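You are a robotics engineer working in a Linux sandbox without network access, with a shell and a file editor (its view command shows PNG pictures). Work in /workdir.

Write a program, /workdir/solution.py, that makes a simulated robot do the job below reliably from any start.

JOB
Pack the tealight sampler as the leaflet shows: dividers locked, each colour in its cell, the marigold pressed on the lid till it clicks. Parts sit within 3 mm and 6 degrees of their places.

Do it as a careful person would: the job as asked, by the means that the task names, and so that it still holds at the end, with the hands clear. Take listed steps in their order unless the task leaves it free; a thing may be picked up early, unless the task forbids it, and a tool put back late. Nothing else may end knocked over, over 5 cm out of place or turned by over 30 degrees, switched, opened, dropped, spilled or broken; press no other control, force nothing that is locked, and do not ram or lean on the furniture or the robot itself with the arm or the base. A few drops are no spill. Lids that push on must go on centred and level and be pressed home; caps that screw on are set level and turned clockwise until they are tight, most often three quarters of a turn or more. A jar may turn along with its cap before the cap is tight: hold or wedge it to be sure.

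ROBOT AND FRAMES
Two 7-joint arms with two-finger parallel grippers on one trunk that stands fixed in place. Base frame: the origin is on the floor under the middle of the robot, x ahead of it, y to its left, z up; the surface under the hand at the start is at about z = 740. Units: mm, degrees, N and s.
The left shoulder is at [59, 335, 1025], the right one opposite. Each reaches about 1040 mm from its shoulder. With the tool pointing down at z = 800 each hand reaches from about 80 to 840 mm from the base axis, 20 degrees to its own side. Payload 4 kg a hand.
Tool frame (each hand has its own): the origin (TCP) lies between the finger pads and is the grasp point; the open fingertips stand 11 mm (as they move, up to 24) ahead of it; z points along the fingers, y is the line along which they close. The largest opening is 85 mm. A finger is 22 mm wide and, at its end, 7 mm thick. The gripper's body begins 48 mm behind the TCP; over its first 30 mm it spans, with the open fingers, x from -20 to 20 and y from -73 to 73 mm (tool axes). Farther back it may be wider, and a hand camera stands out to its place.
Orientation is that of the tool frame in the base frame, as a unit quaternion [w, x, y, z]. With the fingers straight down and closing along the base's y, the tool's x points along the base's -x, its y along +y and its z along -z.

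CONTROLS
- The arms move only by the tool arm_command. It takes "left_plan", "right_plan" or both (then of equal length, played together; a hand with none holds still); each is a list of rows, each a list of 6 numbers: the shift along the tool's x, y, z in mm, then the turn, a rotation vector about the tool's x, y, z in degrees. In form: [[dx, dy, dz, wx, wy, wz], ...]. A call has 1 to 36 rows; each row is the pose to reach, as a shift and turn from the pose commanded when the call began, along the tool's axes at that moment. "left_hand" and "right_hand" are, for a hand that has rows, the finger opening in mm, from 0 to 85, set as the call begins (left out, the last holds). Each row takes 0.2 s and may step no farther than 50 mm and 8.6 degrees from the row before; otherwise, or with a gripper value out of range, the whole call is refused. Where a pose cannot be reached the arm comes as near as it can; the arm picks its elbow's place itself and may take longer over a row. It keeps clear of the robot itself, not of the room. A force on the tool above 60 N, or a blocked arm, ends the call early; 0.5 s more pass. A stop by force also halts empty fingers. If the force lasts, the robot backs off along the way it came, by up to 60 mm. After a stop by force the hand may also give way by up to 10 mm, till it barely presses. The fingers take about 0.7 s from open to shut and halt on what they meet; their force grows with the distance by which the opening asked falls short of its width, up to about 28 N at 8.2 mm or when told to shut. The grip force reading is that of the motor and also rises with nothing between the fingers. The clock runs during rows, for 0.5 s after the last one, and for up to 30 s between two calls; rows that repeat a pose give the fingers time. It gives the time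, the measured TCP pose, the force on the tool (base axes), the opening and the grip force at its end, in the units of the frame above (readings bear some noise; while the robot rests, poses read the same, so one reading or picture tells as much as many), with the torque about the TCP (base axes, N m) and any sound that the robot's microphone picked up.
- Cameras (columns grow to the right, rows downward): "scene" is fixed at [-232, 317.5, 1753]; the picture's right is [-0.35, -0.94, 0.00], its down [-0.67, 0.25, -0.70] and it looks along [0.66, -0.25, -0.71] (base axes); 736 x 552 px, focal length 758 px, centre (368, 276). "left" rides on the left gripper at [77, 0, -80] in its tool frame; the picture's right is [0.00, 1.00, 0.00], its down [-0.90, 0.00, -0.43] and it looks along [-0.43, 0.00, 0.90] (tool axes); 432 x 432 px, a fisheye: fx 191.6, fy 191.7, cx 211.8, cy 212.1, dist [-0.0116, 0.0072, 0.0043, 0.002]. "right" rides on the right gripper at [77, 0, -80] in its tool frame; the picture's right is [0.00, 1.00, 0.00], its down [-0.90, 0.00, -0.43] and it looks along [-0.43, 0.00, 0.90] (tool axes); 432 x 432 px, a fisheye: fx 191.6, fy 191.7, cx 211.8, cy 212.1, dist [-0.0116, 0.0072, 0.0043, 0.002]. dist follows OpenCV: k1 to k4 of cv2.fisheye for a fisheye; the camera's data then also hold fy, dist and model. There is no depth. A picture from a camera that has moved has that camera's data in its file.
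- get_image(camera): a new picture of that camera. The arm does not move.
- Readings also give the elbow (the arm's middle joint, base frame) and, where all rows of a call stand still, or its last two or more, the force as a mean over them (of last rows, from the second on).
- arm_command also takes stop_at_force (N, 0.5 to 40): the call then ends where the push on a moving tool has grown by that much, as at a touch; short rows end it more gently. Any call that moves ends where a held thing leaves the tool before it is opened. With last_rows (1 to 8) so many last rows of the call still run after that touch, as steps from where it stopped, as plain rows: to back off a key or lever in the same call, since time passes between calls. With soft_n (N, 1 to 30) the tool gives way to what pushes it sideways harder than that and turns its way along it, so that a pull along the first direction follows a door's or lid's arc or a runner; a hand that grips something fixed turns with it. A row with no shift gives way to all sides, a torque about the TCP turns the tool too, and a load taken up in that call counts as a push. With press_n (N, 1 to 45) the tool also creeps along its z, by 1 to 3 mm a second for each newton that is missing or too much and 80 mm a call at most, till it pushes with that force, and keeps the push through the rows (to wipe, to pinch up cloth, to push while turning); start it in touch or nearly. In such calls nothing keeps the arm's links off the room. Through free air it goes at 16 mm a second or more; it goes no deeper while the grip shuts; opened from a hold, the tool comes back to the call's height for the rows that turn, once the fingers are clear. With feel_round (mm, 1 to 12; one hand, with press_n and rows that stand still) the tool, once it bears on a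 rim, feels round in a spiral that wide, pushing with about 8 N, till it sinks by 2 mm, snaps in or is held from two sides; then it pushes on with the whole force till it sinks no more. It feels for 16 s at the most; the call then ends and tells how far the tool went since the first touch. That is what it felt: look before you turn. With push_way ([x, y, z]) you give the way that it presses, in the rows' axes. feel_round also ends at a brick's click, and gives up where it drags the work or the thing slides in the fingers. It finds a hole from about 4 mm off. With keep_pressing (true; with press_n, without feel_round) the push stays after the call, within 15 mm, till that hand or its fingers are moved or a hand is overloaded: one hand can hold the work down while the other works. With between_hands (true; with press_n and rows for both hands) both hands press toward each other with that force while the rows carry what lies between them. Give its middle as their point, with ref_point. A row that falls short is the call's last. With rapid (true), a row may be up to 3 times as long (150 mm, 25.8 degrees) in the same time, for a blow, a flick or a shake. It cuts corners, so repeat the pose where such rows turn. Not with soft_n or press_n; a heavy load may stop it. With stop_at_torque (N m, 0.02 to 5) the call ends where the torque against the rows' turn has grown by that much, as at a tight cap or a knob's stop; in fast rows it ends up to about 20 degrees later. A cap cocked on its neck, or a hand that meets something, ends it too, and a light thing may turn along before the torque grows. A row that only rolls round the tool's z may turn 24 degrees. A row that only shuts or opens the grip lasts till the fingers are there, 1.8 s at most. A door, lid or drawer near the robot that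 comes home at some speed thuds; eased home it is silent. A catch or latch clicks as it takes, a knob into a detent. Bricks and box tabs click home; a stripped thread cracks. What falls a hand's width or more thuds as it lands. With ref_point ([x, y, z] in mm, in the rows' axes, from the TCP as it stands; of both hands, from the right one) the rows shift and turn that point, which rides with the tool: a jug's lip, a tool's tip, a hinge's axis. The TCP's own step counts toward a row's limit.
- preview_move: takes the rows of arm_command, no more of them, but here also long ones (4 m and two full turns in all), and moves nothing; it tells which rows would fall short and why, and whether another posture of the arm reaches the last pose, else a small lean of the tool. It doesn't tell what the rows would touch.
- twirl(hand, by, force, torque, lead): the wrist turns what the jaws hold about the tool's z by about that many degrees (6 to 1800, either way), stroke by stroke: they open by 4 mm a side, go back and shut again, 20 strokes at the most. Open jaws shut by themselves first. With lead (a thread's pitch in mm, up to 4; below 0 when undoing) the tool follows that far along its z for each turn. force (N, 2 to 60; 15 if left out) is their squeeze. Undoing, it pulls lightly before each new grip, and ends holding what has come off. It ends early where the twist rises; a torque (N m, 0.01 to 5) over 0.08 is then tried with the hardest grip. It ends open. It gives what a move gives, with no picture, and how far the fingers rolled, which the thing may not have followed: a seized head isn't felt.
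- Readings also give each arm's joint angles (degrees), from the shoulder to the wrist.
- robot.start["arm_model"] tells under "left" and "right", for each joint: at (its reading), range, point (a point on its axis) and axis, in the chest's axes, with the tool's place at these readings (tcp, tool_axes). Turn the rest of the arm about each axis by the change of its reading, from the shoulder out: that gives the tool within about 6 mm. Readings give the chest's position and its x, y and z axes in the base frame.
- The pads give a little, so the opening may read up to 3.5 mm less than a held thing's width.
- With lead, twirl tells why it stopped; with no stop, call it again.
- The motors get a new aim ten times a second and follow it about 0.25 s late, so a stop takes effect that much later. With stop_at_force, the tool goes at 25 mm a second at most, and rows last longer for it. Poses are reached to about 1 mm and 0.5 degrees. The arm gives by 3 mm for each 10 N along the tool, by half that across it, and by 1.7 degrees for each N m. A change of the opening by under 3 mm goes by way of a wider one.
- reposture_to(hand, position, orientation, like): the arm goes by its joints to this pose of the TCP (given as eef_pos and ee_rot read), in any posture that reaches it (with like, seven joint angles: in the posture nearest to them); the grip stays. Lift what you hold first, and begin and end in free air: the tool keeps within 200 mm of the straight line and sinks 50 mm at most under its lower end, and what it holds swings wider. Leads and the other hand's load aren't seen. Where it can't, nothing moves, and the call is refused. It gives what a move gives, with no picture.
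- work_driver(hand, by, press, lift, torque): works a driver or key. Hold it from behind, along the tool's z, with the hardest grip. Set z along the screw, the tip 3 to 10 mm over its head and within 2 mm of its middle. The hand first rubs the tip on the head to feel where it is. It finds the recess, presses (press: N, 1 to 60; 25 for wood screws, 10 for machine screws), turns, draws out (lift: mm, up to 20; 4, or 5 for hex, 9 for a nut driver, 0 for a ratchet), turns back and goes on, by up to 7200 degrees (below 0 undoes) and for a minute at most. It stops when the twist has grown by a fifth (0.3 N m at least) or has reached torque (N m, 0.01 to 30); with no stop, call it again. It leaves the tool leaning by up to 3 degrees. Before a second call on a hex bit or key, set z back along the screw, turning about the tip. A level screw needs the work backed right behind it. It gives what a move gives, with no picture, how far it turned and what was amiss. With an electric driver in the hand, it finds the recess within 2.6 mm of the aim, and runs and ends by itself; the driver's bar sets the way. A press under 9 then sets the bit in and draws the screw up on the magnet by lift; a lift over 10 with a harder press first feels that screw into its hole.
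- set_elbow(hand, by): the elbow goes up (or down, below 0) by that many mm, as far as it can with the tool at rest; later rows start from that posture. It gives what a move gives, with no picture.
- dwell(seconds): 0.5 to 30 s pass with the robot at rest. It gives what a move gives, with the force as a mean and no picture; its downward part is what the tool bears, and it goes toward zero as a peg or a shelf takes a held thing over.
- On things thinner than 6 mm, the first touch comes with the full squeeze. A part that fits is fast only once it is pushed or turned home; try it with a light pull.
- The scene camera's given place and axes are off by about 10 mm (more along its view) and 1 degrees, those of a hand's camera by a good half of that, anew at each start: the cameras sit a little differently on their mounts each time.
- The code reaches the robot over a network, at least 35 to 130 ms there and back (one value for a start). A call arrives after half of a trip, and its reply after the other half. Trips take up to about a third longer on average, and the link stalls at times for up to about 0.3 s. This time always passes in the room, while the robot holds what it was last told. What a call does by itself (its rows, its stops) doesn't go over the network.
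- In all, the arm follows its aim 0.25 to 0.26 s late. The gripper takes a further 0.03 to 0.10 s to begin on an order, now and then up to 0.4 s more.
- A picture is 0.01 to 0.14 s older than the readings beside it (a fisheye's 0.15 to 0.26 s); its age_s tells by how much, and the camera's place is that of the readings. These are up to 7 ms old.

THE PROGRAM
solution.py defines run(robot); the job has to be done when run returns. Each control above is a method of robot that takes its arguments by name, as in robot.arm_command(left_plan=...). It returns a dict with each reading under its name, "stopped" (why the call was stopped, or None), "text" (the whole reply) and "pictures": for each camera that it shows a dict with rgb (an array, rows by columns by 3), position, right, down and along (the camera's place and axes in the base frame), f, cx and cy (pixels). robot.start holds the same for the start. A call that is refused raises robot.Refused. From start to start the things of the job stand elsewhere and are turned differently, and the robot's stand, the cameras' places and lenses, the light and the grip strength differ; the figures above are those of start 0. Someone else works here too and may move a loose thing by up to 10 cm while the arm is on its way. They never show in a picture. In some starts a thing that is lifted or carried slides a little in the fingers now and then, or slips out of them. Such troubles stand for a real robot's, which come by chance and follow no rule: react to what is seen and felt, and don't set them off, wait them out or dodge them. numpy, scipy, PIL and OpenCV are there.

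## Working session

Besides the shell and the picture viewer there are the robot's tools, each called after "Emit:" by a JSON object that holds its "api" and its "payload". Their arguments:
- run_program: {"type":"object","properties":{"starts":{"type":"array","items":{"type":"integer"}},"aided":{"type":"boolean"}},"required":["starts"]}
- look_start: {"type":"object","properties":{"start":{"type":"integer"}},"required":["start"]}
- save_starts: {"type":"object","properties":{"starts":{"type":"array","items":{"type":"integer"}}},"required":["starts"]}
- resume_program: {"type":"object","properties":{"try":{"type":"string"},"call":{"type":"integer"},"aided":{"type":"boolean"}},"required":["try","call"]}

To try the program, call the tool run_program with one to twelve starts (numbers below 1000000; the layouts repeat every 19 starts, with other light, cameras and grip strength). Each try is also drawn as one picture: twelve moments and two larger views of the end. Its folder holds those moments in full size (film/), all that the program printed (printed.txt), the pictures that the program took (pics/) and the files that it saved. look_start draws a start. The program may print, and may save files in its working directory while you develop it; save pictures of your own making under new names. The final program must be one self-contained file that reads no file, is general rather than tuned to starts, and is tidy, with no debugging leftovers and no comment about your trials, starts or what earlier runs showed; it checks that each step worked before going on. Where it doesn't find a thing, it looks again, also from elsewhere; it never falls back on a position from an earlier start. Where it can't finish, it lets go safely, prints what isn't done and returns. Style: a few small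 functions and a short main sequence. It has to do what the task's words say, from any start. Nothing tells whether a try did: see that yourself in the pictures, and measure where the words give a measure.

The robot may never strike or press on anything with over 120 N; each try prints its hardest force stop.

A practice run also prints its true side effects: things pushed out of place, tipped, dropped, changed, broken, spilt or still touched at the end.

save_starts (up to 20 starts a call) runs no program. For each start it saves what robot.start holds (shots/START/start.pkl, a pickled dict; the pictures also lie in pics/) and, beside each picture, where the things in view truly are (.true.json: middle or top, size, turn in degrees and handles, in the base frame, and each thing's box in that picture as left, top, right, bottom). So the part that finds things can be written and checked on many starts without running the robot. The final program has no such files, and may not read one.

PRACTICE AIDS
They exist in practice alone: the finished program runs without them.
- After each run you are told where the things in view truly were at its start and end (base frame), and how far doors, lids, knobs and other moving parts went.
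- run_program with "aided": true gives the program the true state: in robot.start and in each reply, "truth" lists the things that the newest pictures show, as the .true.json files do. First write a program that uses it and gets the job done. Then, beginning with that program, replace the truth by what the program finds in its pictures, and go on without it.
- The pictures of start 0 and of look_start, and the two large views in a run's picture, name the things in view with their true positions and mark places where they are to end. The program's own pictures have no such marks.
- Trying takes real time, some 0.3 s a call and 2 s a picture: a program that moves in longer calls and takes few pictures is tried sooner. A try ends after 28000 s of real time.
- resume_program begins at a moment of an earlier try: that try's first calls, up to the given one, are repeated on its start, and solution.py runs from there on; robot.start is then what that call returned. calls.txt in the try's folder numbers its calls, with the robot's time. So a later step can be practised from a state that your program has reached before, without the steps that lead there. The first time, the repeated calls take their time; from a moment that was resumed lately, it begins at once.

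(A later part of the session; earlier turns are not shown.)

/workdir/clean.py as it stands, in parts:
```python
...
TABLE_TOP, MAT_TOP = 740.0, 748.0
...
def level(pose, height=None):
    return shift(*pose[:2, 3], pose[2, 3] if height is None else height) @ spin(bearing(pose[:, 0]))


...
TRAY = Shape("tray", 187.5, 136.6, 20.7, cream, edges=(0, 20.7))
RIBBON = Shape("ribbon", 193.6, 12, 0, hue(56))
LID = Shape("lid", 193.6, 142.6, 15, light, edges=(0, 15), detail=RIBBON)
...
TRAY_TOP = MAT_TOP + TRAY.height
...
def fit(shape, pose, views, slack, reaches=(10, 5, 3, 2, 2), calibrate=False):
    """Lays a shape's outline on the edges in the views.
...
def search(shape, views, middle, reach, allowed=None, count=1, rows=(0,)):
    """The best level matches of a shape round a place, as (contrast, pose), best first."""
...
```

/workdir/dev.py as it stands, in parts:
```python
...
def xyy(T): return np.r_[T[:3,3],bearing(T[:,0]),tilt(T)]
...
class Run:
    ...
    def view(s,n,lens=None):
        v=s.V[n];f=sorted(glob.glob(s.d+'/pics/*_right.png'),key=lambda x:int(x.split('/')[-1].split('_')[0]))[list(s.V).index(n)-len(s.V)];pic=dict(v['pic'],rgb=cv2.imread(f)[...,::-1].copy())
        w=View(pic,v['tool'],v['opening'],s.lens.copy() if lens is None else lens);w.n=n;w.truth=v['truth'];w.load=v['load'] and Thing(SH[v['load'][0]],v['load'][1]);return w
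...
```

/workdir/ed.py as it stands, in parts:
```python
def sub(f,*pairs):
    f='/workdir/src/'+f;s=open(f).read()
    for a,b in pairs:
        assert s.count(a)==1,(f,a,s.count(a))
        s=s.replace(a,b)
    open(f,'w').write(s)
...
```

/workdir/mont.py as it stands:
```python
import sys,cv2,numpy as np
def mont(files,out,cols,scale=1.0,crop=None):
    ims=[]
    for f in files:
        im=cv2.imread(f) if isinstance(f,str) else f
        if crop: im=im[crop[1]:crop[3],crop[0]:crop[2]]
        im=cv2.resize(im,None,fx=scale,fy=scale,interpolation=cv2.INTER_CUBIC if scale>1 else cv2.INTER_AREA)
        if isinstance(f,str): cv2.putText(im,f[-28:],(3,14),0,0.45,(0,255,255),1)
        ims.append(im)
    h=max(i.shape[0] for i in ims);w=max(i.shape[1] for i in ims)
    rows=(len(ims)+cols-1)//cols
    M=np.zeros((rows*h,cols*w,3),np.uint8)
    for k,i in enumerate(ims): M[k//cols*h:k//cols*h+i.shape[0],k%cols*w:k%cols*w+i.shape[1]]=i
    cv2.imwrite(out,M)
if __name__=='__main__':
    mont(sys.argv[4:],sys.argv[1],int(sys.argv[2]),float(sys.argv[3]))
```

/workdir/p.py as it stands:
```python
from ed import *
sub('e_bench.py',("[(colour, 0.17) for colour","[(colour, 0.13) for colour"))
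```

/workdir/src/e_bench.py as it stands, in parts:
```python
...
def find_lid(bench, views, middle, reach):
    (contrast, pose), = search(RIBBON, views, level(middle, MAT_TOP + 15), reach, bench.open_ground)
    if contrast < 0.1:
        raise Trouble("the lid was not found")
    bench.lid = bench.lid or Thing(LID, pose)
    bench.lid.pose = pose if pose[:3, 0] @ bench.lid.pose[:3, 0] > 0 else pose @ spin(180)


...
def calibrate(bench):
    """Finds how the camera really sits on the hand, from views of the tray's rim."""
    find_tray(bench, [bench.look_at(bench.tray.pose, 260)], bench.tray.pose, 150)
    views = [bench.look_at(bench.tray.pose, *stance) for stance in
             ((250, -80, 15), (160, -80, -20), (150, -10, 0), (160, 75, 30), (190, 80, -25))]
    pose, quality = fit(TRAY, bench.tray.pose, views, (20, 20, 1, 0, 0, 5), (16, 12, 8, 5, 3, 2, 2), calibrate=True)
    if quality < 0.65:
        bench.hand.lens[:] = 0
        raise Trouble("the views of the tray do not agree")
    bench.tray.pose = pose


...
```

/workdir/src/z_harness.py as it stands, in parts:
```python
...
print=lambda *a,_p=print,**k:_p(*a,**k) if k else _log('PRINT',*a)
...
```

```bash
cd /workdir; cat src/f_steps.py src/z_harness.py; cat x7.py; cat dev.py; cat build.sh; cat sm.sh
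```

```text
# ---------------------------------------------------------------- picking and placing

@dataclass(frozen=True)
class Grip:
    width: float  # between the pads when they hold
    opening: float  # to come down with
    depth: float  # of the fingertips under the thing's top face
    release: float  # opening to let go with
    play: tuple = None  # how the thing may sit off in the fingers


GRIPS = {**dict.fromkeys((LONG, SHORT, WALL), Grip(2, 15, 9, 12, (2, 0.5, 0, 0, 0, 0.3))),
         **dict.fromkeys(LYING.values(), Grip(15, 28, 2, 30)),
         **dict.fromkeys(TEALIGHTS, Grip(38, 50, 9, 46, (3, 0.5, 0, 0, 0, 0))),
         LID: Grip(18, 44, -3, 36, (4, 1, 2, 1, 3, 1.5)),
         MARIGOLD: Grip(41, 56, 4.5, 52)}
HANDOVER = shift(480, -100, 920) @ spin(-70)  # where the left hand holds a divider's end


def turns(shape):
    """The turns about its upright axis that leave a thing's outline as it is."""
    return spin(np.arange(0, 360, 10 if shape.disc else 180))


def hold_of(shape, lean):
    """The tool's pose in the frame of a thing that it grips with that lean."""
    grip, aside = GRIPS[shape], np.clip(0.4 * lean, -9, 9)
    depth = grip.depth - (11 - abs(aside)) * np.sin(np.radians(abs(lean)))
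    return shift(z=-depth) @ pointing_down(0, lean) @ shift(aside, 0, -fingertip(grip.width))


def easiest_release(bench, shape, goal, hold):
    """Cost and pose of the tool that best brings a thing, held so, to its goal."""
    tools = goal @ turns(shape) @ hold
    bow = [Thing(BOW, bench.lid.pose @ shift(z=BOW.height))] if shape is MARIGOLD else []
    costs = bench.effort(tools, GRIPS[shape].release, bow)
    return costs.min(), tools[costs.argmin()]


def home_for(bench, goal):
    """The tool's pose that has the load at its goal."""
    load = bench.hand.load
    cost, tool = easiest_release(bench, load.shape, goal, inv(load.pose))
    if cost >= OUT_OF_REACH:
        raise Trouble(f"the place for the {load.shape.name} is out of reach")
    return tool


def plan_grasp(bench, thing, goal, others=()):
    """The hold on a thing that suits both pick and goal, and the skew with which to come at it."""
    shape, options = thing.shape, []
    ignored = (thing, bench.tray, *bench.racks) if shape in (WALL, LONG, SHORT, *LYING.values()) else (thing,)
    obstacles = [other for other in (*bench.obstacles(*ignored), bench.mat, *others) if other.beside(thing.pose) > 0]
    for lean in range(-40, 65, 5):
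        holds = turns(shape) @ hold_of(shape, lean)
        later = 0 if goal is None else min(easiest_release(bench, shape, goal, holds[0])[0], OUT_OF_REACH / 2)
        for skew in range(-40, 45, 5) if shape is LID else (0,):
            tools = thing.pose @ spin(skew) @ holds
            costs = bench.effort(tools, GRIPS[shape].opening, obstacles) + (tools[:, 2, 1] / 0.2) ** 2
            options.append((costs.min() + later + (lean / 30) ** 2 + (skew / 8) ** 2, holds[costs.argmin()], spin(skew)))
    cost, hold, skew = min(options, key=lambda option: option[0])
    if cost >= OUT_OF_REACH:
        raise Trouble(f"the {shape.name} is out of reach")
    return hold, skew


def nearest(bench, shape, place):
    things = [thing for thing in (*bench.loose, bench.lid) if thing.shape is shape]
    if not things:
        raise Trouble(f"no {shape.name} is in sight")
    return min(things, key=lambda thing: apart(thing.pose, place))


def inspect(bench, thing, goal):
    """Looks at a thing from close above. Gives it, or the one of its kind that now lies nearest."""
    for _ in range(3):
        hold, skew = plan_grasp(bench, thing, goal)
        expected = thing.pose
        view = bench.look_from(vantage(expected, expected @ skew @ hold, 210 if thing.shape is LID else 150))
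        if thing.shape is LID:
            find_lid(bench, [view], expected, 120)
        find_discs(bench, [view], expected, 125)
        thing = nearest(bench, thing.shape, expected)
        if apart(thing.pose, expected) < 25:
            return thing, view
    raise Trouble(f"the {thing.shape.name} could not be pinned down")


def grasp(bench, thing, goal, view=None, others=()):
    """Closes the fingers on a thing. With a view of it, takes a second look from just above it."""
    hand, shape, grip = bench.hand, thing.shape, GRIPS[thing.shape]
    above = shift(z=24 if shape is LID else grip.depth + 10)
    hold, skew = plan_grasp(bench, thing, goal, others)
    bench.travel(thing.pose @ above @ skew @ hold, grip.opening)
    if view:
        measure(bench, thing, [view, hand.look()])
        hold, skew = plan_grasp(bench, thing, goal, others)
    tool = thing.pose @ skew @ hold
    bench.adjust(thing.pose @ above @ skew @ hold)
    bench.failed_grasps.append(tool)
    if hand.touch(tool, 3 if shape in LYING.values() else 0, force=3) > 2.5:
        raise Trouble(f"the fingers met something on their way to the {shape.name}")
    hand.set_fingers(0)
    if not 0.6 * grip.width < hand.opening < grip.width + (7 if shape is LID else 3.5):
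        raise Trouble(f"the {shape.name} was not gripped well")
    bench.failed_grasps.clear()
    hand.load = Thing(shape, frame((inv(hand.pose) @ tool)[:3, 3] * (1, 0, 1)) @ inv(hold))
    if thing in bench.loose:
        bench.loose.remove(thing)


def lift(bench):
    bench.hand.follow([shift(z=18) @ bench.hand.aim], step=6)


def pick(bench, shape, goal):
    """Takes up the nearest thing of that shape. Gives the pose in which it lay."""
    thing, view = inspect(bench, nearest(bench, shape, goal), goal)
    if shape is not LID and shape.disc:
        thing.pose = fit(shape, thing.pose, [view], (5, 5, 0, 0, 0, 0))[0]
    else:
        measure(bench, thing, [view])
    grasp(bench, thing, goal, None if shape in RACKS else view)
    lift(bench)
    return thing.pose


def let_go(bench):
    hand = bench.hand
    opening = GRIPS[hand.load.shape].release if hand.load else hand.opening + 10
    hand.load = None
    hand.set_fingers(min(opening, 85))
    hand.follow([bench.cleared(hand.aim)], step=10)


def set_down(bench):
    """Puts the load on a free part of the mat."""
    hand, shape = bench.hand, bench.hand.load.shape
    spots = level_grid(bench.mat.pose @ shift(z=shape.height), 400, 40).reshape(-1, 3)
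    goals = np.concatenate([frame(spots[bench.mat.outside(spots) < 0], (0, 0, yaw)) for yaw in range(0, 360, 20)])
    others = bench.obstacles(bench.lid if shape is LID else None)
    room = np.min([-bench.mat.outside(apply(goals, shape.outline()[0])).max(-1)]
                  + [thing.outside(goals[:, :3, 3]) for thing in others]
                  + [shape.outside(apply(inv(goals), thing.corners())).min(-1) for thing in others], axis=0)
    homes = goals @ inv(hand.load.pose)
    best = np.argmin(bench.effort(homes, GRIPS[shape].release, others) + ((30 - room).clip(0) / 10) ** 4
                     + norm(homes[:, :3, 3] - hand.pose[:3, 3], axis=1) / 500 + strain(goals @ hold_of(shape, 10)).clip(0, 3))
    bench.travel(shift(z=15) @ homes[best])
    hand.touch(homes[best], 8, force=3)
    let_go(bench)
    if shape is LID:
        bench.lid.pose = goals[best]
    elif shape.disc:
        bench.loose.append(Thing(shape, goals[best]))
    else:
        hand.lost = Thing(shape, goals[best])


def pick_squarely(bench, shape, goal):
    """Picks a thing. One that could only be had awkwardly is first set down within easy reach."""
    lay, hand = pick(bench, shape, goal), bench.hand
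    hold = inv(hand.load.pose)
    if (-hold[2, 2] < np.cos(np.radians(32)) or (shape is MARIGOLD and tilt(lay) > 6)
            or easiest_release(bench, shape, goal, hold)[0] > 20):
        set_down(bench)
        pick(bench, shape, goal)


def stand_up(bench, shape, goal):
    """Has the left hand turn a divider that is held flat upright, and takes it back by its top edge."""
    hand, helper = bench.hand, bench.helper
    parked, hold = helper.pose, inv(hand.load.pose)
    flats = HANDOVER @ shift(shape.length / 2 + 4, 0, 1) @ turns(shape)
    tools = flats @ hold
    way = np.argmin(strain(tools) + 10 * tools[:, :3, 2] @ HANDOVER[:3, 0])
    quarter = roll((90, -90)[way])
    left_hand = Thing(replace(MAT, length=400), HANDOVER @ shift(-230, 0, 50))
    bench.travel(frame(120 * HANDOVER[:3, 0]) @ tools[way])
    try:
        helper.reposture(HANDOVER @ inv(quarter) @ pitch(90))
        helper.set_fingers(36)
        hand.settle(tools[way])
        helper.set_fingers(0)
        if not 1 < helper.opening < 4:
            raise Trouble(f"the left hand did not get the {shape.name}")
        hand.lost = Thing(shape, flats[way])
        let_go(bench)
        hand.settle(shift(z=50) @ hand.aim)
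        helper.settle(HANDOVER @ pitch(90))
        grasp(bench, Thing(shape, HANDOVER @ quarter @ inv(HANDOVER) @ flats[way] @ inv(TOPPLED)), goal, others=[left_hand])
        hand.lost = None
    finally:
        helper.set_fingers(36)
        helper.follow([helper.aim @ shift(z=-40)], step=10)
        hand.follow([frame(120 * HANDOVER[:3, 0]) @ hand.aim], step=20)
        helper.reposture(parked)


def hover(bench, base, place, height):
    """Holds the load over a place in the frame of the tray or the lid. Gives the tool's pose for it."""
    hand = bench.hand
    bench.travel(shift(z=height) @ home_for(bench, base.pose @ place))
    view = hand.look()
    if hand.load.shape is LID:
        measure_load(hand, view)
    elif not still_there(base, view):
        (measure_box if base is bench.lid else measure_tray)(bench)
    home = home_for(bench, base.pose @ place)
    bench.adjust(shift(z=height) @ home)
    return home


def sway(hand, home, force, reach, beats=28):
    """Presses down while swaying lengthwise and across, so that a part finds its way in. Gives the height left."""
    beat = np.arange(beats)[:, None]
    waves = np.interp(beat, (0, 3, beats - 6, beats - 1), (0, 1, 1, 0)) * np.sin(np.pi * beat / (6, 2.5, 3.7))
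    spot = shift(*hand.aim[:3, 3]) @ spin(bearing(home[:, 1]) + 90)
    hand.press(force, spot @ frame(waves * (*reach, 0), waves * (0, 0, 1)) @ inv(spot) @ hand.aim)
    return hand.pose[2, 3] - home[2, 3]


def push_home(bench, shape, slot):
    """Pushes on a divider's middle with a fingertip until its top is felt at the right height."""
    hand = bench.hand
    for _ in range(4):
        measure_tray(bench)
        tools = np.array([bench.tray.pose @ slot @ turn @ shift(z=GRIPS[shape].depth) @ hold_of(shape, lean)
                          for turn in turns(shape) for lean in range(-20, 45, 5)])
        tool = tools[np.argmin(bench.effort(tools, 0, []) + 4 * (1 + tools[:, 2, 2]))]
        bench.travel(shift(z=20) @ tool, 0)
        height = hand.touch(tool, 6, force=4)
        if -3.5 < height < 2:
            return
        if not 0 < height < 12:
            break
        sway(hand, tool, 5, (1.5, 1.2), beats=16)
    raise Trouble(f"the {shape.name} does not sit in its slot")


# ---------------------------------------------------------------- the steps of the leaflet

def slot_strain(trays):
    """How hard the arm finds the worst slot of a tray in each of these poses."""
    leans = np.arange(-10, 35, 5)
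    return np.max([np.min([strain(trays @ slot @ turn @ hold_of(shape, lean)) + (lean / 30) ** 2
                           for turn in turns(shape) for lean in leans], axis=0)
                   for shape, slots in SLOTS.items() for slot in slots], axis=0)


def draw_tray_near(bench):
    """Slides the tray a little nearer by its wall if a slot is hard to reach."""
    hand, tray = bench.hand, bench.tray
    if slot_strain(tray.pose) < 1.5:
        return
    measure_tray(bench)
    moves = np.array([(x, y, yaw) for x in range(-40, 41, 8) for y in range(-40, 41, 8) for yaw in range(-20, 21, 5)
                      if np.hypot(x, y) <= 40])
    poses = tray.pose @ frame(moves * (1, 1, 0), moves * (0, 0, 1))
    rim = apply(poses, TRAY.outline()[0])
    room = np.min([-bench.mat.outside(rim) + 40] + [thing.outside(rim) for thing in bench.obstacles(tray)], axis=(0, 2))
    goal = poses[np.argmin(slot_strain(poses) + norm(moves / (80, 80, 40), axis=1) + ((12 - room).clip(0) / 3) ** 2)]
    side = min(SIDES[:2], key=lambda side: apart(tray.pose @ side, frame(SHOULDER)))
    grasp(bench, Thing(WALL, tray.pose @ side), goal @ side)
    with suppress(Trouble):
        hand.settle(goal @ side @ inv(hand.load.pose), step=4)
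    let_go(bench)
    tray.pose = goal
    measure_tray(bench)


def take_divider(bench, shape, goal):
    """Takes a divider by its top edge: one that has fallen if there is one, else the next from its rack."""
    hand = bench.hand
    if not hand.lost:
        try:
            return pick(bench, shape, goal)
        except Trouble:
            hand.lost = hand.lost or nearest(bench, shape, goal)
            if hand.lost in bench.loose:
                bench.loose.remove(hand.lost)
            raise
    thing = hand.lost = find_fallen(bench, shape, hand.lost.pose)
    grasp(bench, thing, goal if thing.shape is shape else None)
    hand.lost = None
    lift(bench)
    if thing.shape is not shape:
        stand_up(bench, shape, goal)


def lock_divider(bench, shape, slot):
    hand = bench.hand
    if not hand.load:
        take_divider(bench, shape, bench.tray.pose @ slot)
    if sway(hand, hover(bench, bench.tray, slot, 27), 2.5, (3.2, 1.3)) > 11:
        raise Trouble(f"the {shape.name} does not go into its slot")
    let_go(bench)
    hand.lost = Thing(shape, bench.tray.pose @ slot)
    push_home(bench, shape, slot)
    bench.locked.append((shape, slot))


def fill_cell(bench, index):
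    hand, (colour, cell) = bench.hand, CELLS[index]
    if not bench.cells[index]:
        release = shift(*cell[:2, 3], GRIPS[colour].depth + 1)
        if not hand.load:
            pick(bench, colour, bench.tray.pose @ release)
        home = hover(bench, bench.tray, release, 14)
        if hand.touch(home, force=3) > 1.5 and sway(hand, home, 2, (3.5, 3)) > 1:
            raise Trouble(f"the {colour.name} does not go into its cell")
        let_go(bench)
        read_cells(bench)
    if bench.cells[index] is not colour:
        raise Trouble(f"a cell does not hold its {colour.name}")


def measure_box(bench):
    """Measures the lid where it sits on the tray, and checks that it is home."""
    lid, height = bench.lid, TRAY_TOP + LID_PLACE[2, 3]
    lid.pose = level(lid.pose, height)
    measure(bench, lid, [bench.look_at(lid.pose, 190, heading) for heading in (-40, 40)])
    if tilt(lid.pose) > 2 or abs(lid.pose[2, 3] - height) > 2.5:
        raise Trouble("the lid is not home")
    lid.pose = level(lid.pose, height)
    bench.tray.pose = lid.pose @ inv(LID_PLACE)
    bench.closed = True


def close_lid(bench):
    hand = bench.hand
    if bench.cells != [colour for colour, _ in CELLS]:
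        raise Trouble("the cells are not filled as the leaflet shows")
    if not hand.load:
        pick_squarely(bench, LID, bench.tray.pose @ LID_PLACE)
    home = hover(bench, bench.tray, LID_PLACE, 22)
    if sway(hand, home, 2.5, (3.2, 2.5)) > 11 or abs(sway(hand, home, 15, (1, 1), beats=12)) > 4:
        raise Trouble("the lid does not go on")
    let_go(bench)
    bench.lid.pose = bench.tray.pose @ LID_PLACE
    measure_box(bench)


def press_marigold(bench):
    hand = bench.hand
    place = shift(*find_stud(bench)[:2], MARIGOLD.height)
    pick_squarely(bench, MARIGOLD, bench.lid.pose @ place)
    if hand.touch(hover(bench, bench.lid, place, 14), 2, force=3) > 5:
        raise Trouble("the marigold does not come down on its stud")
    if not hand.heard:
        hand.press(15, [hand.aim] * 6)
    if not hand.heard:
        hand.press(20, [hand.aim] * 6, feel_round=4)
    if not hand.heard:
        raise Trouble("the marigold did not click")
    let_go(bench)
    bench.look_at(bench.lid.pose, 190)


def regroup(bench):
    """After a step has failed: gets clear, and finds out anew what lies where."""
    hand = bench.hand
    if not hand.load:
        let_go(bench)
    elif hand.load.shape not in (*RACKS, *TEALIGHTS) or not measure_load(hand, measure_tray(bench)):
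        set_down(bench)
    if hand.load or not bench.loose:
        return
    views = bench.overview()
    find_lid(bench, views, bench.mat.pose, 600)
    if bench.closed:
        measure_box(bench)
    elif bench.lid.beside(bench.tray.pose) > 0:
        read_cells(bench)
    find_discs(bench, views, bench.mat.pose, 680)


def persist(step, bench, *arguments):
    """Does a step, and does it anew from a fresh look if it fails."""
    for attempt in range(6):
        try:
            if attempt:
                regroup(bench)
            step(bench, *arguments)
            bench.hand.lost = None
            return
        except (Trouble, bench.robot.Refused) as trouble:
            print(f"Trouble: {trouble}")
    raise Trouble(step.__name__)


def give_up(bench):
    """Lays down what is held, or at least opens the fingers close above the bench."""
    try:
        if bench.hand.load:
            set_down(bench)
        let_go(bench)
    except (Trouble, bench.robot.Refused) as trouble:
        print(f"Trouble: {trouble}")
        bench.hand.load = None
        bench.hand.set_fingers(85)


def run(robot):
    bench = Bench(robot)
    try:
        park(bench.helper)
        find_mat(bench)
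        bench.hand.straighten()
        persist(survey, bench)
        persist(draw_tray_near, bench)
        for shape, slots in SLOTS.items():
            for slot in slots:
                persist(lock_divider, bench, shape, slot)
        for index in sorted(range(len(CELLS)), key=lambda index: TEALIGHTS.index(CELLS[index][0])):
            persist(fill_cell, bench, index)
        persist(close_lid, bench)
        persist(press_marigold, bench)
        print("Done.")
    except Trouble as trouble:
        print(f"Not done: {trouble}, and the steps after it")
        give_up(bench)


# ======== development harness
import pickle as _pk, time as _tm, traceback as _tb
np.set_printoptions(precision=1,suppress=True,linewidth=220)
_LOG=open('log.txt','w');_S={'n':0,'truth':None,'clock':0,'views':{},'fits':[],'bench':None,'calls':[],'q':None}
_print=print;_QUIET=False
def _log(*a): _print('%4d %4.0f'%(_S['n'],_S['clock']),*a,file=_LOG,flush=True)
def _xyy(T): return np.r_[T[:3,3],bearing(T[:,0]),tilt(T)]
class _Proxy:
    def __init__(s,r): s._r=r;s.start=r.start;s.Refused=r.Refused
    def __getattr__(s,name):
        f=getattr(s._r,name)
        def call(**kw):
            _S['n']+=1
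            t0=_tm.time();r=f(**kw);_S['t_'+name[:3]]=_S.get('t_'+name[:3],0)+_tm.time()-t0;_S['clock']=r.get('clock',_S['clock'])
            _S['calls'].append((_S['n'],name,{k:(v[-1] if k.endswith('plan') else v) for k,v in kw.items()},{k:v for k,v in r.items() if k not in('pictures','truth')}))
            if r.get('truth'): _S['truth']=r['truth']
            if 'right_joint angles' in r:_S['q']=np.array(r['right_joint angles'])
            if r.get('heard'): _log('   HEARD',r['heard'],r.get('the right tool went since the first touch',''))
            if r.get('stopped') and 'as much as was asked' not in r['stopped']: _log('   STOP',r['stopped'][:150])
            if 'right_force' in r and norm(r['right_force'])>8: _log('   FORCE',r['right_force'])
            return r
        return call
def _near(shape,T):
    L=[t for t in _S['truth'] or [] if shape.name.replace('fallen ','') in t['name']]
    if not L: return None
    c=(T@shift(z=-shape.height/2))[:3,3];t=min(L,key=lambda t:norm(t['centre']-c))
    return 'vs true %s yaw %.1f tilt %s'%(c-t['centre'],0 if shape.disc else (bearing(T[:,0])-t['yaw']+90)%180-90,t.get('tilt'))
_fit=fit
def fit(shape,pose,views,slack,*a,**k):
    lens=views[0].lens.copy()
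    T,q=_fit(shape,pose,views,slack,*a,**k)
    import sys;who=sys._getframe(1).f_code.co_name
    _S['fits'].append(dict(who=who,shape=shape.name,pose=pose,views=[getattr(v,'n',0) for v in views],slack=slack,a=a,k=k,out=T,q=q,lens=lens))
    if not _QUIET: _log('  fit',who,shape.name[:5],'q%.2f'%q,_xyy(T).round().astype(int),'d',as_row(inv(pose)@T)[np.array(slack)>0],_near(shape,T) or '',np.round(views[0].lens,2).tolist() if k.get('calibrate') else '')
    return T,q
_search=search
def search(shape,views,middle,reach,*a,**k):
    m=_search(shape,views,middle,reach,*a,**k)
    if reach>200 or not shape.disc:_log('  search',shape.name,' '.join('%.2f(%.0f,%.0f)'%(c,*T[:2,3]) for c,T in m))
    return m
def _wrap(cls,name,after):
    f=getattr(cls,name)
    def g(s,*a,**k):
        r=f(s,*a,**k);after(s,r,*a,**k);return r
    setattr(cls,name,g)
def _looked(h,v):
    v.n=_S['n'];_S['views'][v.n]=dict(pic={k:x for k,x in v.picture.items() if k!='rgb'},tool=v.tool,opening=v.opening,truth=_S['truth'],load=h.load and (h.load.shape.name,h.load.pose))
_wrap(Hand,'look',_looked)
_wrap(Hand,'touch',lambda h,r,pose,beyond=0,force=4:_log('  touch',force,'left %.1f'%r,'stopped' if h.stopped else '','err',as_row(inv(pose)@h.pose),'gap',h.opening,'q',_S['q'].round().astype(int)[2:]))
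_plan=plan_grasp
def plan_grasp(bench,thing,goal,others=()):
    r=_plan(bench,thing,goal,others);T=thing.pose@r[1]@r[0]
    _log('  plan lean %.0f skew %.0f'%(np.degrees(np.arcsin(T[2,0])),bearing(r[1][:,0])),'span %.0f'%norm(wrist(T)),'effort %.1f'%bench.effort(T[None],GRIPS[thing.shape].opening,bench.obstacles(thing,*bench.racks))[0]);return r
_sway=sway
def sway(hand,home,force,*a,**k):
    r=_sway(hand,home,force,*a,**k);_log('  sway',force,'left %.1f'%r,'err',as_row(inv(home)@hand.pose),'gap',hand.opening);return r
_persist=persist
def persist(step,bench,*a):
    _log('STEP',step.__name__,*[getattr(x,'name',x) for x in a[:1]]);_persist(step,bench,*a)
_pick=pick
def pick(bench,shape,place):
    _log('PICK',shape.name);return _pick(bench,shape,place)
_ti=Trouble.__init__
def _tinit(s,*a): _ti(s,*a);_log('TROUBLE',*a,_S['q'].round().astype(int))
Trouble.__init__=_tinit
_wrap(Bench,'__init__',lambda b,r,*a:_S.update(bench=b))
_run=run
print=lambda *a,_p=print,**k:_p(*a,**k) if k else _log('PRINT',*a)
def run(robot):
    try: _run(_Proxy(robot))
    except Exception: _log('CRASH',_tb.format_exc()[-900:])
    finally: _log('NOTE cpu %.0f'%_tm.process_time(),{k:round(v) for k,v in _S.items() if k[:2]=='t_'});_pk.dump(dict(calls=_S['calls'],views=_S['views'],fits=_S['fits'],lens=_S['bench'].hand.lens),open('dev.pkl','wb'))
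_ff=find_fallen
def find_fallen(bench,shape,near):
    global _QUIET
    _QUIET=True
    try: t=_ff(bench,shape,near)
    finally: _QUIET=False
    S=t.pose if t.shape is shape else t.pose@inv(TOPPLED)
    _log('NOTE found',t.shape.name,_xyy(t.pose).round(),_near(shape,S));return t
_hover=hover;_done=set()
def hover(bench,base,place,height):
    hand=bench.hand;key=place.tobytes()
    if key not in _done and hand.load.shape not in RACKS:
        _done.add(key)
        if rng.random()<(0.55 if hand.load.shape in TEALIGHTS else 1):
            a=bench.cleared(hand.aim);b=bench.cleared(shift(z=height)@home_for(bench,base.pose@place))
            J=joints(a),joints(b);D=max(apart(a,b),30)
            f=np.clip(1-rng.uniform(15,190)/D,0,1)
            def at(f):
                T=tool_pose((J[0]+np.clip(f,0,1)*(J[1]-J[0]))[None])[0];T[2,3]=a[2,3]+f*(b[2,3]-a[2,3]);return bench.cleared(T)
            bench.travel(at(f-30/D));load=hand.load;hand.load=None
            hand.follow([at(f+30/D),at(f+30/D)],step=20,opening=GRIPS[load.shape].release+4)
            hand.lost=Thing(load.shape,hand.pose@load.pose)
            raise Trouble('injected drop %s f %.2f'%(load.shape.name,f))
    return _hover(bench,base,place,height)
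_run0=_run
def _run(robot):
    global rng
    rng=np.random.default_rng(int(abs(robot.start['right_eef_pos'][0]*1000+robot.start['right_eef_pos'][2]*10+robot.start['right_force'][0]*1e4)))
    _run0(robot)
_p2=persist
def persist(step,bench,*a):
    try: _p2(step,bench,*a)
    except Trouble:
        if step is not fill_cell: raise
        _log('SKIP cell',a[0]);give_up(bench)
import glob,pickle,json,time,sys,os
for f in sorted(glob.glob('/workdir/src/[a-g]_*.py')): exec(compile(open(f).read(),f,'exec'))
np.set_printoptions(precision=2,suppress=True,linewidth=200)
from mont import mont
def toolpose(r):
    T=np.eye(4);T[:3,3]=r['right_eef_pos'];T[:3,:3]=Rotation.from_quat(r['right_ee_rot'],scalar_first=True).as_matrix();return T
def startview(s):
    st=pickle.load(open(f'shots/{s}/start.pkl','rb'));return View(st['pictures']['right'],toolpose(st),85,np.zeros(7))
def truth(s):
    T={}
    for f in glob.glob(f'shots/{s}/pics/*.true.json'):
        d=json.load(open(f))
        for t in (d if isinstance(d,list) else d.get('things',d)): T[(t['name'],tuple(t['centre']))]=t
    return list(T.values())
def pklview(f,gap,lens):
    pic,(p,R),tr=pickle.load(open(f,'rb'));T=np.eye(4);T[:3,3]=p;T[:3,:3]=R;return View(pic,T,gap,lens)
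def draw(im,view,shape,pose,col=(0,0,255),k=1):
    P,N=shape.outline();u=view.project(apply(pose,P))
    for p in u: cv2.circle(im,(int((p[0]+.5)*k),int((p[1]+.5)*k)),1,col,-1)
def bgr(view,k=1):
    return cv2.resize(view.picture['rgb'][...,::-1].copy(),None,fx=k,fy=k,interpolation=cv2.INTER_CUBIC)
def xyy(T): return np.r_[T[:3,3],bearing(T[:,0]),tilt(T)]
SH={x.name:x for x in (MAT,TRAY,LID,RIBBON,LONG,SHORT,ROSE,LAVENDER,MINT,MARIGOLD,WALL,*LYING.values())}
class Run:
    def __init__(s,d):
        s.d=sorted(glob.glob(f"/workdir/runs/{d}*"))[0];s.D=pickle.load(open(s.d+'/dev.pkl','rb'));s.lens=s.D['lens'].copy();s.fits=s.D['fits'];s.V=s.D['views']
    def view(s,n,lens=None):
        v=s.V[n];f=sorted(glob.glob(s.d+'/pics/*_right.png'),key=lambda x:int(x.split('/')[-1].split('_')[0]))[list(s.V).index(n)-len(s.V)];pic=dict(v['pic'],rgb=cv2.imread(f)[...,::-1].copy())
        w=View(pic,v['tool'],v['opening'],s.lens.copy() if lens is None else lens);w.n=n;w.truth=v['truth'];w.load=v['load'] and Thing(SH[v['load'][0]],v['load'][1]);return w
def crop(view,P,k=3,pad=25,size=None):
    u=view.project(P);lo=np.clip(u.min(0)-pad,0,431).astype(int);hi=np.clip(u.max(0)+pad,1,432).astype(int)
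    if size: c=(lo+hi)//2;lo=np.clip(c-np.array(size)//2,0,432-np.array(size));hi=lo+size
    return lo,hi
def showfit(view,shape,pose,k=3,size=None,label=''):
    im=bgr(view,k)
    for part in filter(None,(shape,shape.detail)):
        P,U,A,ok=view.edges(part,pose,view.lens,2)
        for p,o in zip(view.project(apply(pose,P)),ok): cv2.circle(im,(int((p[0]+.5)*k),int((p[1]+.5)*k)),1,(0,0,255) if o else (255,0,0),-1)
    lo,hi=crop(view,apply(pose,shape.outline()[0]),size=size);im=im[lo[1]*k:hi[1]*k,lo[0]*k:hi[0]*k].copy()
    cv2.putText(im,f'{view.n} {label}',(3,14),0,.5,(0,255,255),1);return im
class FakeRobot:
    def __init__(s,n): s.start=pickle.load(open(f'/workdir/shots/{n}/start.pkl','rb'))
def state(R,n):
    b=Bench(FakeRobot(n));b.hand.lens[:]=R.lens
    b.mat=Thing(MAT,facing_away([f for f in R.fits if f['who']=='survey'][-1]['out']));f=[f for f in R.fits if f['who']=='survey'][-1]
    views=[R.view(k) for k in f['views']]
    b.leaflet=Thing(replace(LEAFLET,length=900),level(b.mat.pose@shift(y=200),TABLE_TOP))
    find_leaflet(b,views);find_lid(b,views,b.mat.pose,600);find_tray(b,views,b.mat.pose,400);find_dividers(b,views);find_discs(b,views,b.mat.pose,680)
    return b
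#!/bin/bash
cd /workdir; cat src/[a-g]_*.py > clean.py
if [ "$1" = clean ]; then cp clean.py solution.py; else cat clean.py src/z_harness.py $1 > solution.py; fi
python3 -m py_compile solution.py; wc -l clean.py
#!/bin/bash
for d in /workdir/runs/$1*; do echo "== $d $(tail -1 $d/calls.txt)"; grep -aE "CRASH|Done|TROUBLE|SKIP|TRUTH|STOP|HEARD|NOTE" $d/log.txt | cut -c1-${2:-170} | uniq -f2 | head -${3:-14}; grep -a -v Trouble $d/printed.txt | tail -4 | cut -c1-200; done
```

```bash
cd /workdir; cat t20.py; cat ed.py; cat show.py; cat acc.py; ls runs | tail -22; python3 show.py 4 1.0 029_40:483,702 029_42:192,307,309 029_51:215,217,231,400,402,926 029_56:600
```

```text
from dev import *
from concurrent.futures import ProcessPoolExecutor
def cream2(rgb): return np.maximum(rgb[...,1]-0.95*rgb[...,2],0).clip(0,None)**0.5/9
def job(a):
    run,k=a;R=Run(run);F=[f for f in R.fits if f['who']=='calibrate'];f=F[k];out=run[-2:]+' was %.2f'%f['q']
    for name in sys.argv[1:]:
        lens=np.zeros(7);views=[R.view(n,lens) for n in f['views']];t=time.time()
        if name=='again':
            T=f['pose']
            for _ in range(3): T,q=fit(TRAY,T,views,(20,20,1,0,0,5),(16,12,8,5,3,2,2),calibrate=True)
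        if name=='z':
            res=[]
            for z in (-8,0,8):
                lens[:]=0;lens[2]=z;T,q=fit(TRAY,f['pose'],views,(20,20,1,0,0,5),(16,12,8,5,3,2,2),calibrate=True);res.append((q,T,lens.copy()))
            q,T,lens=max(res,key=lambda r:r[0])
        if name=='light':
            T,q=fit(replace(TRAY,tone=light),f['pose'],views,(20,20,1,0,0,5),(16,12,8,5),calibrate=True)
            T,q=fit(TRAY,T,views,(20,20,1,0,0,5),(5,3,2,2),calibrate=True)
        if name=='sqrt':
            T,q=fit(replace(TRAY,tone=cream2),f['pose'],views,(20,20,1,0,0,5),(16,12,8,5,3,2,2),calibrate=True)
        out+=f' | {name} {q:.2f} {xyy(T)[:3].round()} {lens[:3].round()}'
    return out
if __name__=='__main__':
    with ProcessPoolExecutor(2) as ex:
        for s in ex.map(job,[('029_start57',k) for k in (1,2,3)]+[('028_start%d'%n,-1) for n in (45,46,50,55)]): print(s)
def sub(f,*pairs):
    f='/workdir/src/'+f;s=open(f).read()
    for a,b in pairs:
        assert s.count(a)==1,(f,a,s.count(a))
        s=s.replace(a,b)
    open(f,'w').write(s)
def func(f,name,new):
    """replace a top-level def"""
    import re
    f='/workdir/src/'+f;s=open(f).read()
    m=re.search(r'^def '+name+r'\(.*?(?=^(def |class |# ---|[A-Z_]+ =|@)|\Z)',s,re.S|re.M);assert m,name
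    s=s[:m.start()]+(new.strip('\n')+('\n\n\n' if m.end()<len(s) else '\n') if new else '')+s[m.end():]
    open(f,'w').write(s)
from dev import *
ims=[]
for a in sys.argv[3:]:
    run,ns=a.split(':');R=Run(run.replace('_','_start'))
    for n in ns.split(','):
        n=min(k for k in R.V if k>=int(n));im=bgr(R.view(n));cv2.putText(im,f'{run[-2:]}:{n}',(3,14),0,.5,(0,255,255),1);ims.append(im)
mont(ims,'m.png',int(sys.argv[1]),float(sys.argv[2]))
from dev import *
allo=[]
for d in sorted(glob.glob(f'runs/{sys.argv[1]}_start*')):
    R=Run(d.split('/')[1])
    best=None
    for n,v in R.V.items():
        tr=v['truth'] or [];T=[t for t in tr if t['name']=='sampler tray']
        if not T: continue
        T=frame(T[0]['centre'])@spin(T[0]['yaw']);P=np.array([t['centre'] for t in tr if 'tealight' in t['name']],float)
        if not len(P): continue
        P=apply(inv(T),P);P=P[(abs(P[:,0])<90)&(abs(P[:,1])<65)&(abs(P[:,2])<4)]
        if best is None or len(P)>=len(best): best=P;bn=n
    C=np.array([c[:3,3] for _,c in CELLS]);e=np.array([p[:2]-C[np.argmin(norm(C[:,:2]-p[:2],axis=1)),:2] for p in best])
    allo+=list(np.c_[best[:,:2],e])
    print(d[-2:],bn,len(best),'max %.1f'%norm(e,axis=1).max(),'mean',e.mean(0),np.sort(norm(e,axis=1))[::-1][:5].round(1))
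A=np.array(allo);o=abs(A[:,0])>50;print('outer x',(A[o,2]*np.sign(A[o,0])).mean(),A[o,2].std(),'inner',A[~o,2].std(),'y',A[:,3].std())
print('outer |x|',np.percentile(abs(A[o,0]),(0,5,25,50,75,95,100)),'inner',np.percentile(abs(A[~o,0]),(0,5,50,95,100)));y=abs(A[:,1]);print('y',np.percentile(y[y>20],(0,5,25,50,75,95,100)))
027_start29
027_start32
028_start38
028_start41
028_start43
028_start44
028_start45
028_start46
028_start47
028_start48
028_start49
028_start50
028_start54
028_start55
029_start39
029_start40
029_start42
029_start51
029_start52
029_start53
029_start56
029_start57
```

View /workdir/m.png

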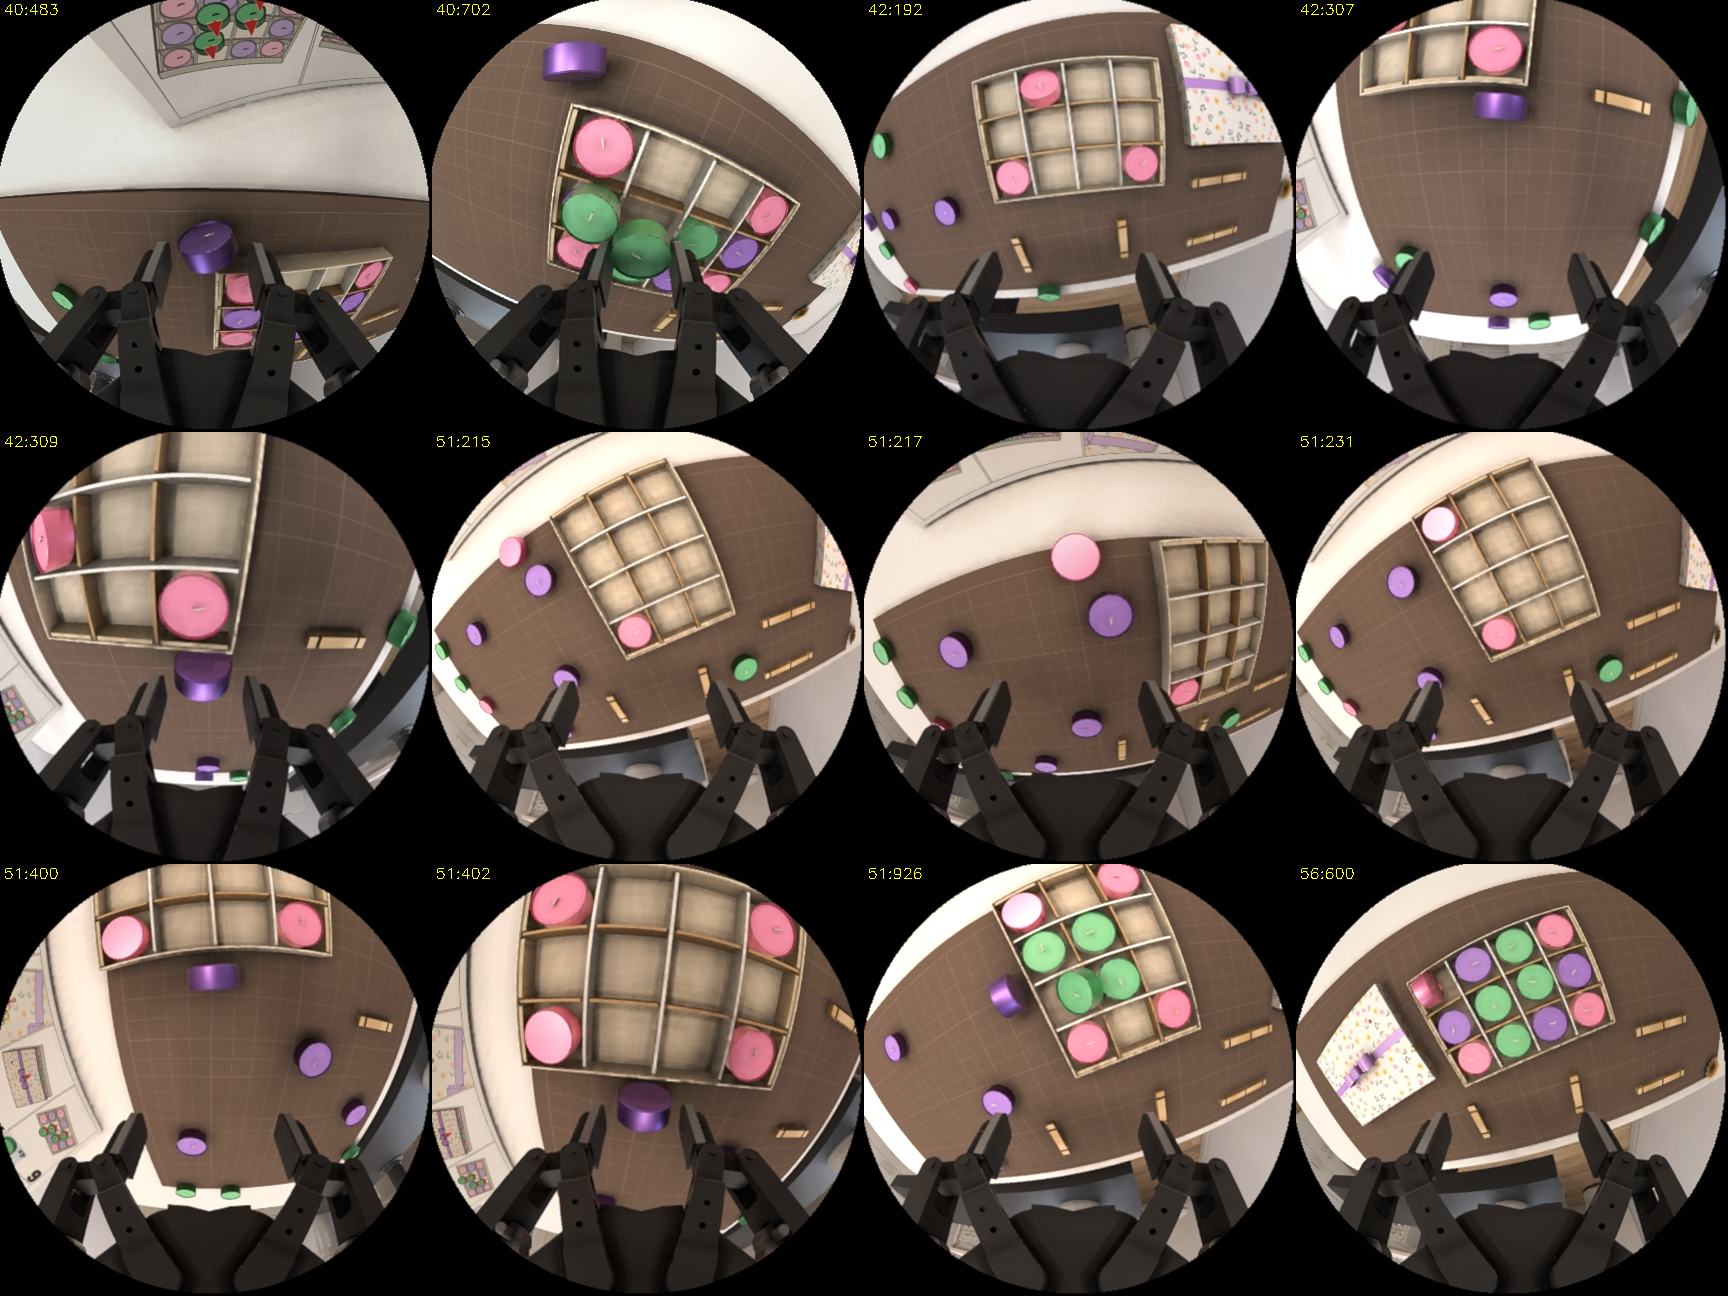

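```bash
cd /workdir; cp -r src src_v2; python3 - <<'E'
from ed import *
sub('e_bench.py',
("""    pose, quality = fit(TRAY, bench.tray.pose, views, (20, 20, 1, 0, 0, 5), (16, 12, 8, 5, 3, 2, 2), calibrate=True)
    if quality < 0.65:""",
"""    pose = bench.tray.pose
    for _ in range(3):
        pose, quality = fit(TRAY, level(pose, TRAY_TOP), views, (20, 20, 1, 0, 0, 5), (16, 12, 8, 5, 3, 2, 2), calibrate=True)
    if quality < 0.65:"""),
("""    (contrast, pose), = search(RIBBON, views, level(middle, MAT_TOP + 15), reach, bench.open_ground)
    if contrast < 0.1:""",
"""    contrast, pose = max((search(RIBBON, views, level(middle, ground + LID.height), reach, bench.open_ground)[0]
                          for ground in (MAT_TOP, TRAY_TOP)), key=lambda match: match[0])
    if contrast < 0.05:"""))
sub('f_steps.py',("if hand.load or not bench.loose:","if hand.load or not bench.racks:"))
E
grep -an -E "lid|Lid|ribbon|STEP close" runs/029_start53/log.txt | tail -30 | cut -c1-200; python3 - <<'E'
from dev import *
R=Run('029_start53');print([n for n in R.V][-40:])
E
```

```text
300: 429  805   search ribbon 0.24(538,-727)
330: 469  878   search ribbon 0.24(538,-727)
350: 490  918 STEP close_lid
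351: 490  918 PICK lid
353: 492  923   search ribbon 0.30(537,-728)
354: 492  923   fit <genexpr> lid q0.91 [ 538 -729  764   96    0] d [-0.6 -0.7  0.8 -0.1 -0.1 -0.5]  
355: 492  923   fit <genexpr> lid q0.91 [ 538 -729  764   96    0] d [11.3 -0.7  0.9 -0.1 -0.2 -0.5]  
356: 492  923   fit <genexpr> lid q0.91 [ 538 -728  764   96    0] d [-12.4  -0.7   0.8  -0.1   0.1  -0.5]  
358: 495  928   fit <genexpr> lid q0.89 [ 538 -729  764   95    0] d [-0.3  0.1  0.   0.3 -0.2 -0.1]  
359: 495  928   fit <genexpr> lid q0.89 [ 538 -729  764   95    0] d [11.7  0.1  0.   0.3 -0.2 -0.1]  
360: 495  928   fit <genexpr> lid q0.89 [ 538 -729  764   95    0] d [-12.2   0.1   0.    0.3  -0.1  -0.1]  
363: 501  942 TROUBLE injected drop lid f 0.89 [-24  36 -16 100  13  46   8]
364: 501  942 PRINT Trouble: injected drop lid f 0.89
365: 511  960   search ribbon 0.09(519,-453)
366: 511  960 TROUBLE the lid was not found [-56  39  11  63 -21  73  70]
367: 511  960 PRINT Trouble: the lid was not found
368: 521  976   search ribbon 0.09(519,-453)
369: 521  976 TROUBLE the lid was not found [ 29  14 -18 103  18  54 -56]
370: 521  976 PRINT Trouble: the lid was not found
371: 531  992   search ribbon 0.09(519,-453)
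372: 531  992 TROUBLE the lid was not found [-55  39  12  64 -22  73  70]
373: 531  992 PRINT Trouble: the lid was not found
374: 541 1009   search ribbon 0.09(522,-453)
375: 541 1009 TROUBLE the lid was not found [ 29  15 -18 103  19  54 -56]
376: 541 1009 PRINT Trouble: the lid was not found
377: 551 1025   search ribbon 0.09(522,-453)
378: 551 1025 TROUBLE the lid was not found [-56  39  11  64 -22  73  70]
379: 551 1025 PRINT Trouble: the lid was not found
380: 551 1025 TROUBLE close_lid [-56  39  11  64 -22  73  70]
381: 551 1025 PRINT Not done: close_lid, and the steps after it
[426, 429, 432, 434, 436, 442, 448, 450, 452, 462, 464, 466, 469, 472, 475, 478, 484, 490, 492, 495, 505, 507, 509, 511, 515, 517, 519, 521, 525, 527, 529, 531, 535, 537, 539, 541, 545, 547, 549, 551]
```

```bash
cd /workdir; python3 show.py 4 1.0 029_53:505,507,509,511; cat > t21.py <<'E'
from dev import *
for run,n,ns in (('029_start53',53,(505,507,509,511)),('029_start53',53,(515,517,519,521))):
    R=Run(run);views=[R.view(k) for k in ns]
    mat=[f for f in R.fits if f['who']=='survey'][-1]['out']
    for tone,nm in ((RIBBON.tone,'hue56'),):
      for z in (763,773,784):
        print(z,[(round(float(c),2),xyy(T).round()) for c,T in search(replace(RIBBON,tone=tone),views,level(mat,z),600,count=3)])
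E
python3 t21.py
```

```text
763 [(0.09, array([ 519., -453.,  763.,  177.,    0.])), (0.08, array([ 551., -456.,  763.,  174.,    0.])), (0.07, array([ 487., -450.,  763.,  177.,    0.]))]
773 [(0.17, array([ 519., -459.,  773.,    0.,    0.])), (0.14, array([ 551., -459.,  773.,    0.,    0.])), (0.13, array([ 487., -459.,  773.,    0.,    0.]))]
784 [(0.22, array([ 512., -459.,  784.,  177.,    0.])), (0.19, array([ 480., -459.,  784.,    0.,    0.])), (0.18, array([ 545., -459.,  784.,    0.,    0.]))]
763 [(0.09, array([ 519., -453.,  763.,  174.,    0.])), (0.08, array([ 551., -456.,  763.,  174.,    0.])), (0.07, array([ 583., -459.,  763.,  171.,    0.]))]
773 [(0.17, array([ 519., -459.,  773.,    0.,    0.])), (0.14, array([ 551., -459.,  773.,    0.,    0.])), (0.13, array([ 487., -459.,  773.,    0.,    0.]))]
784 [(0.22, array([ 512., -459.,  784.,  177.,    0.])), (0.19, array([ 480., -459.,  784.,    0.,    0.])), (0.18, array([ 545., -459.,  784.,    0.,    0.]))]
```

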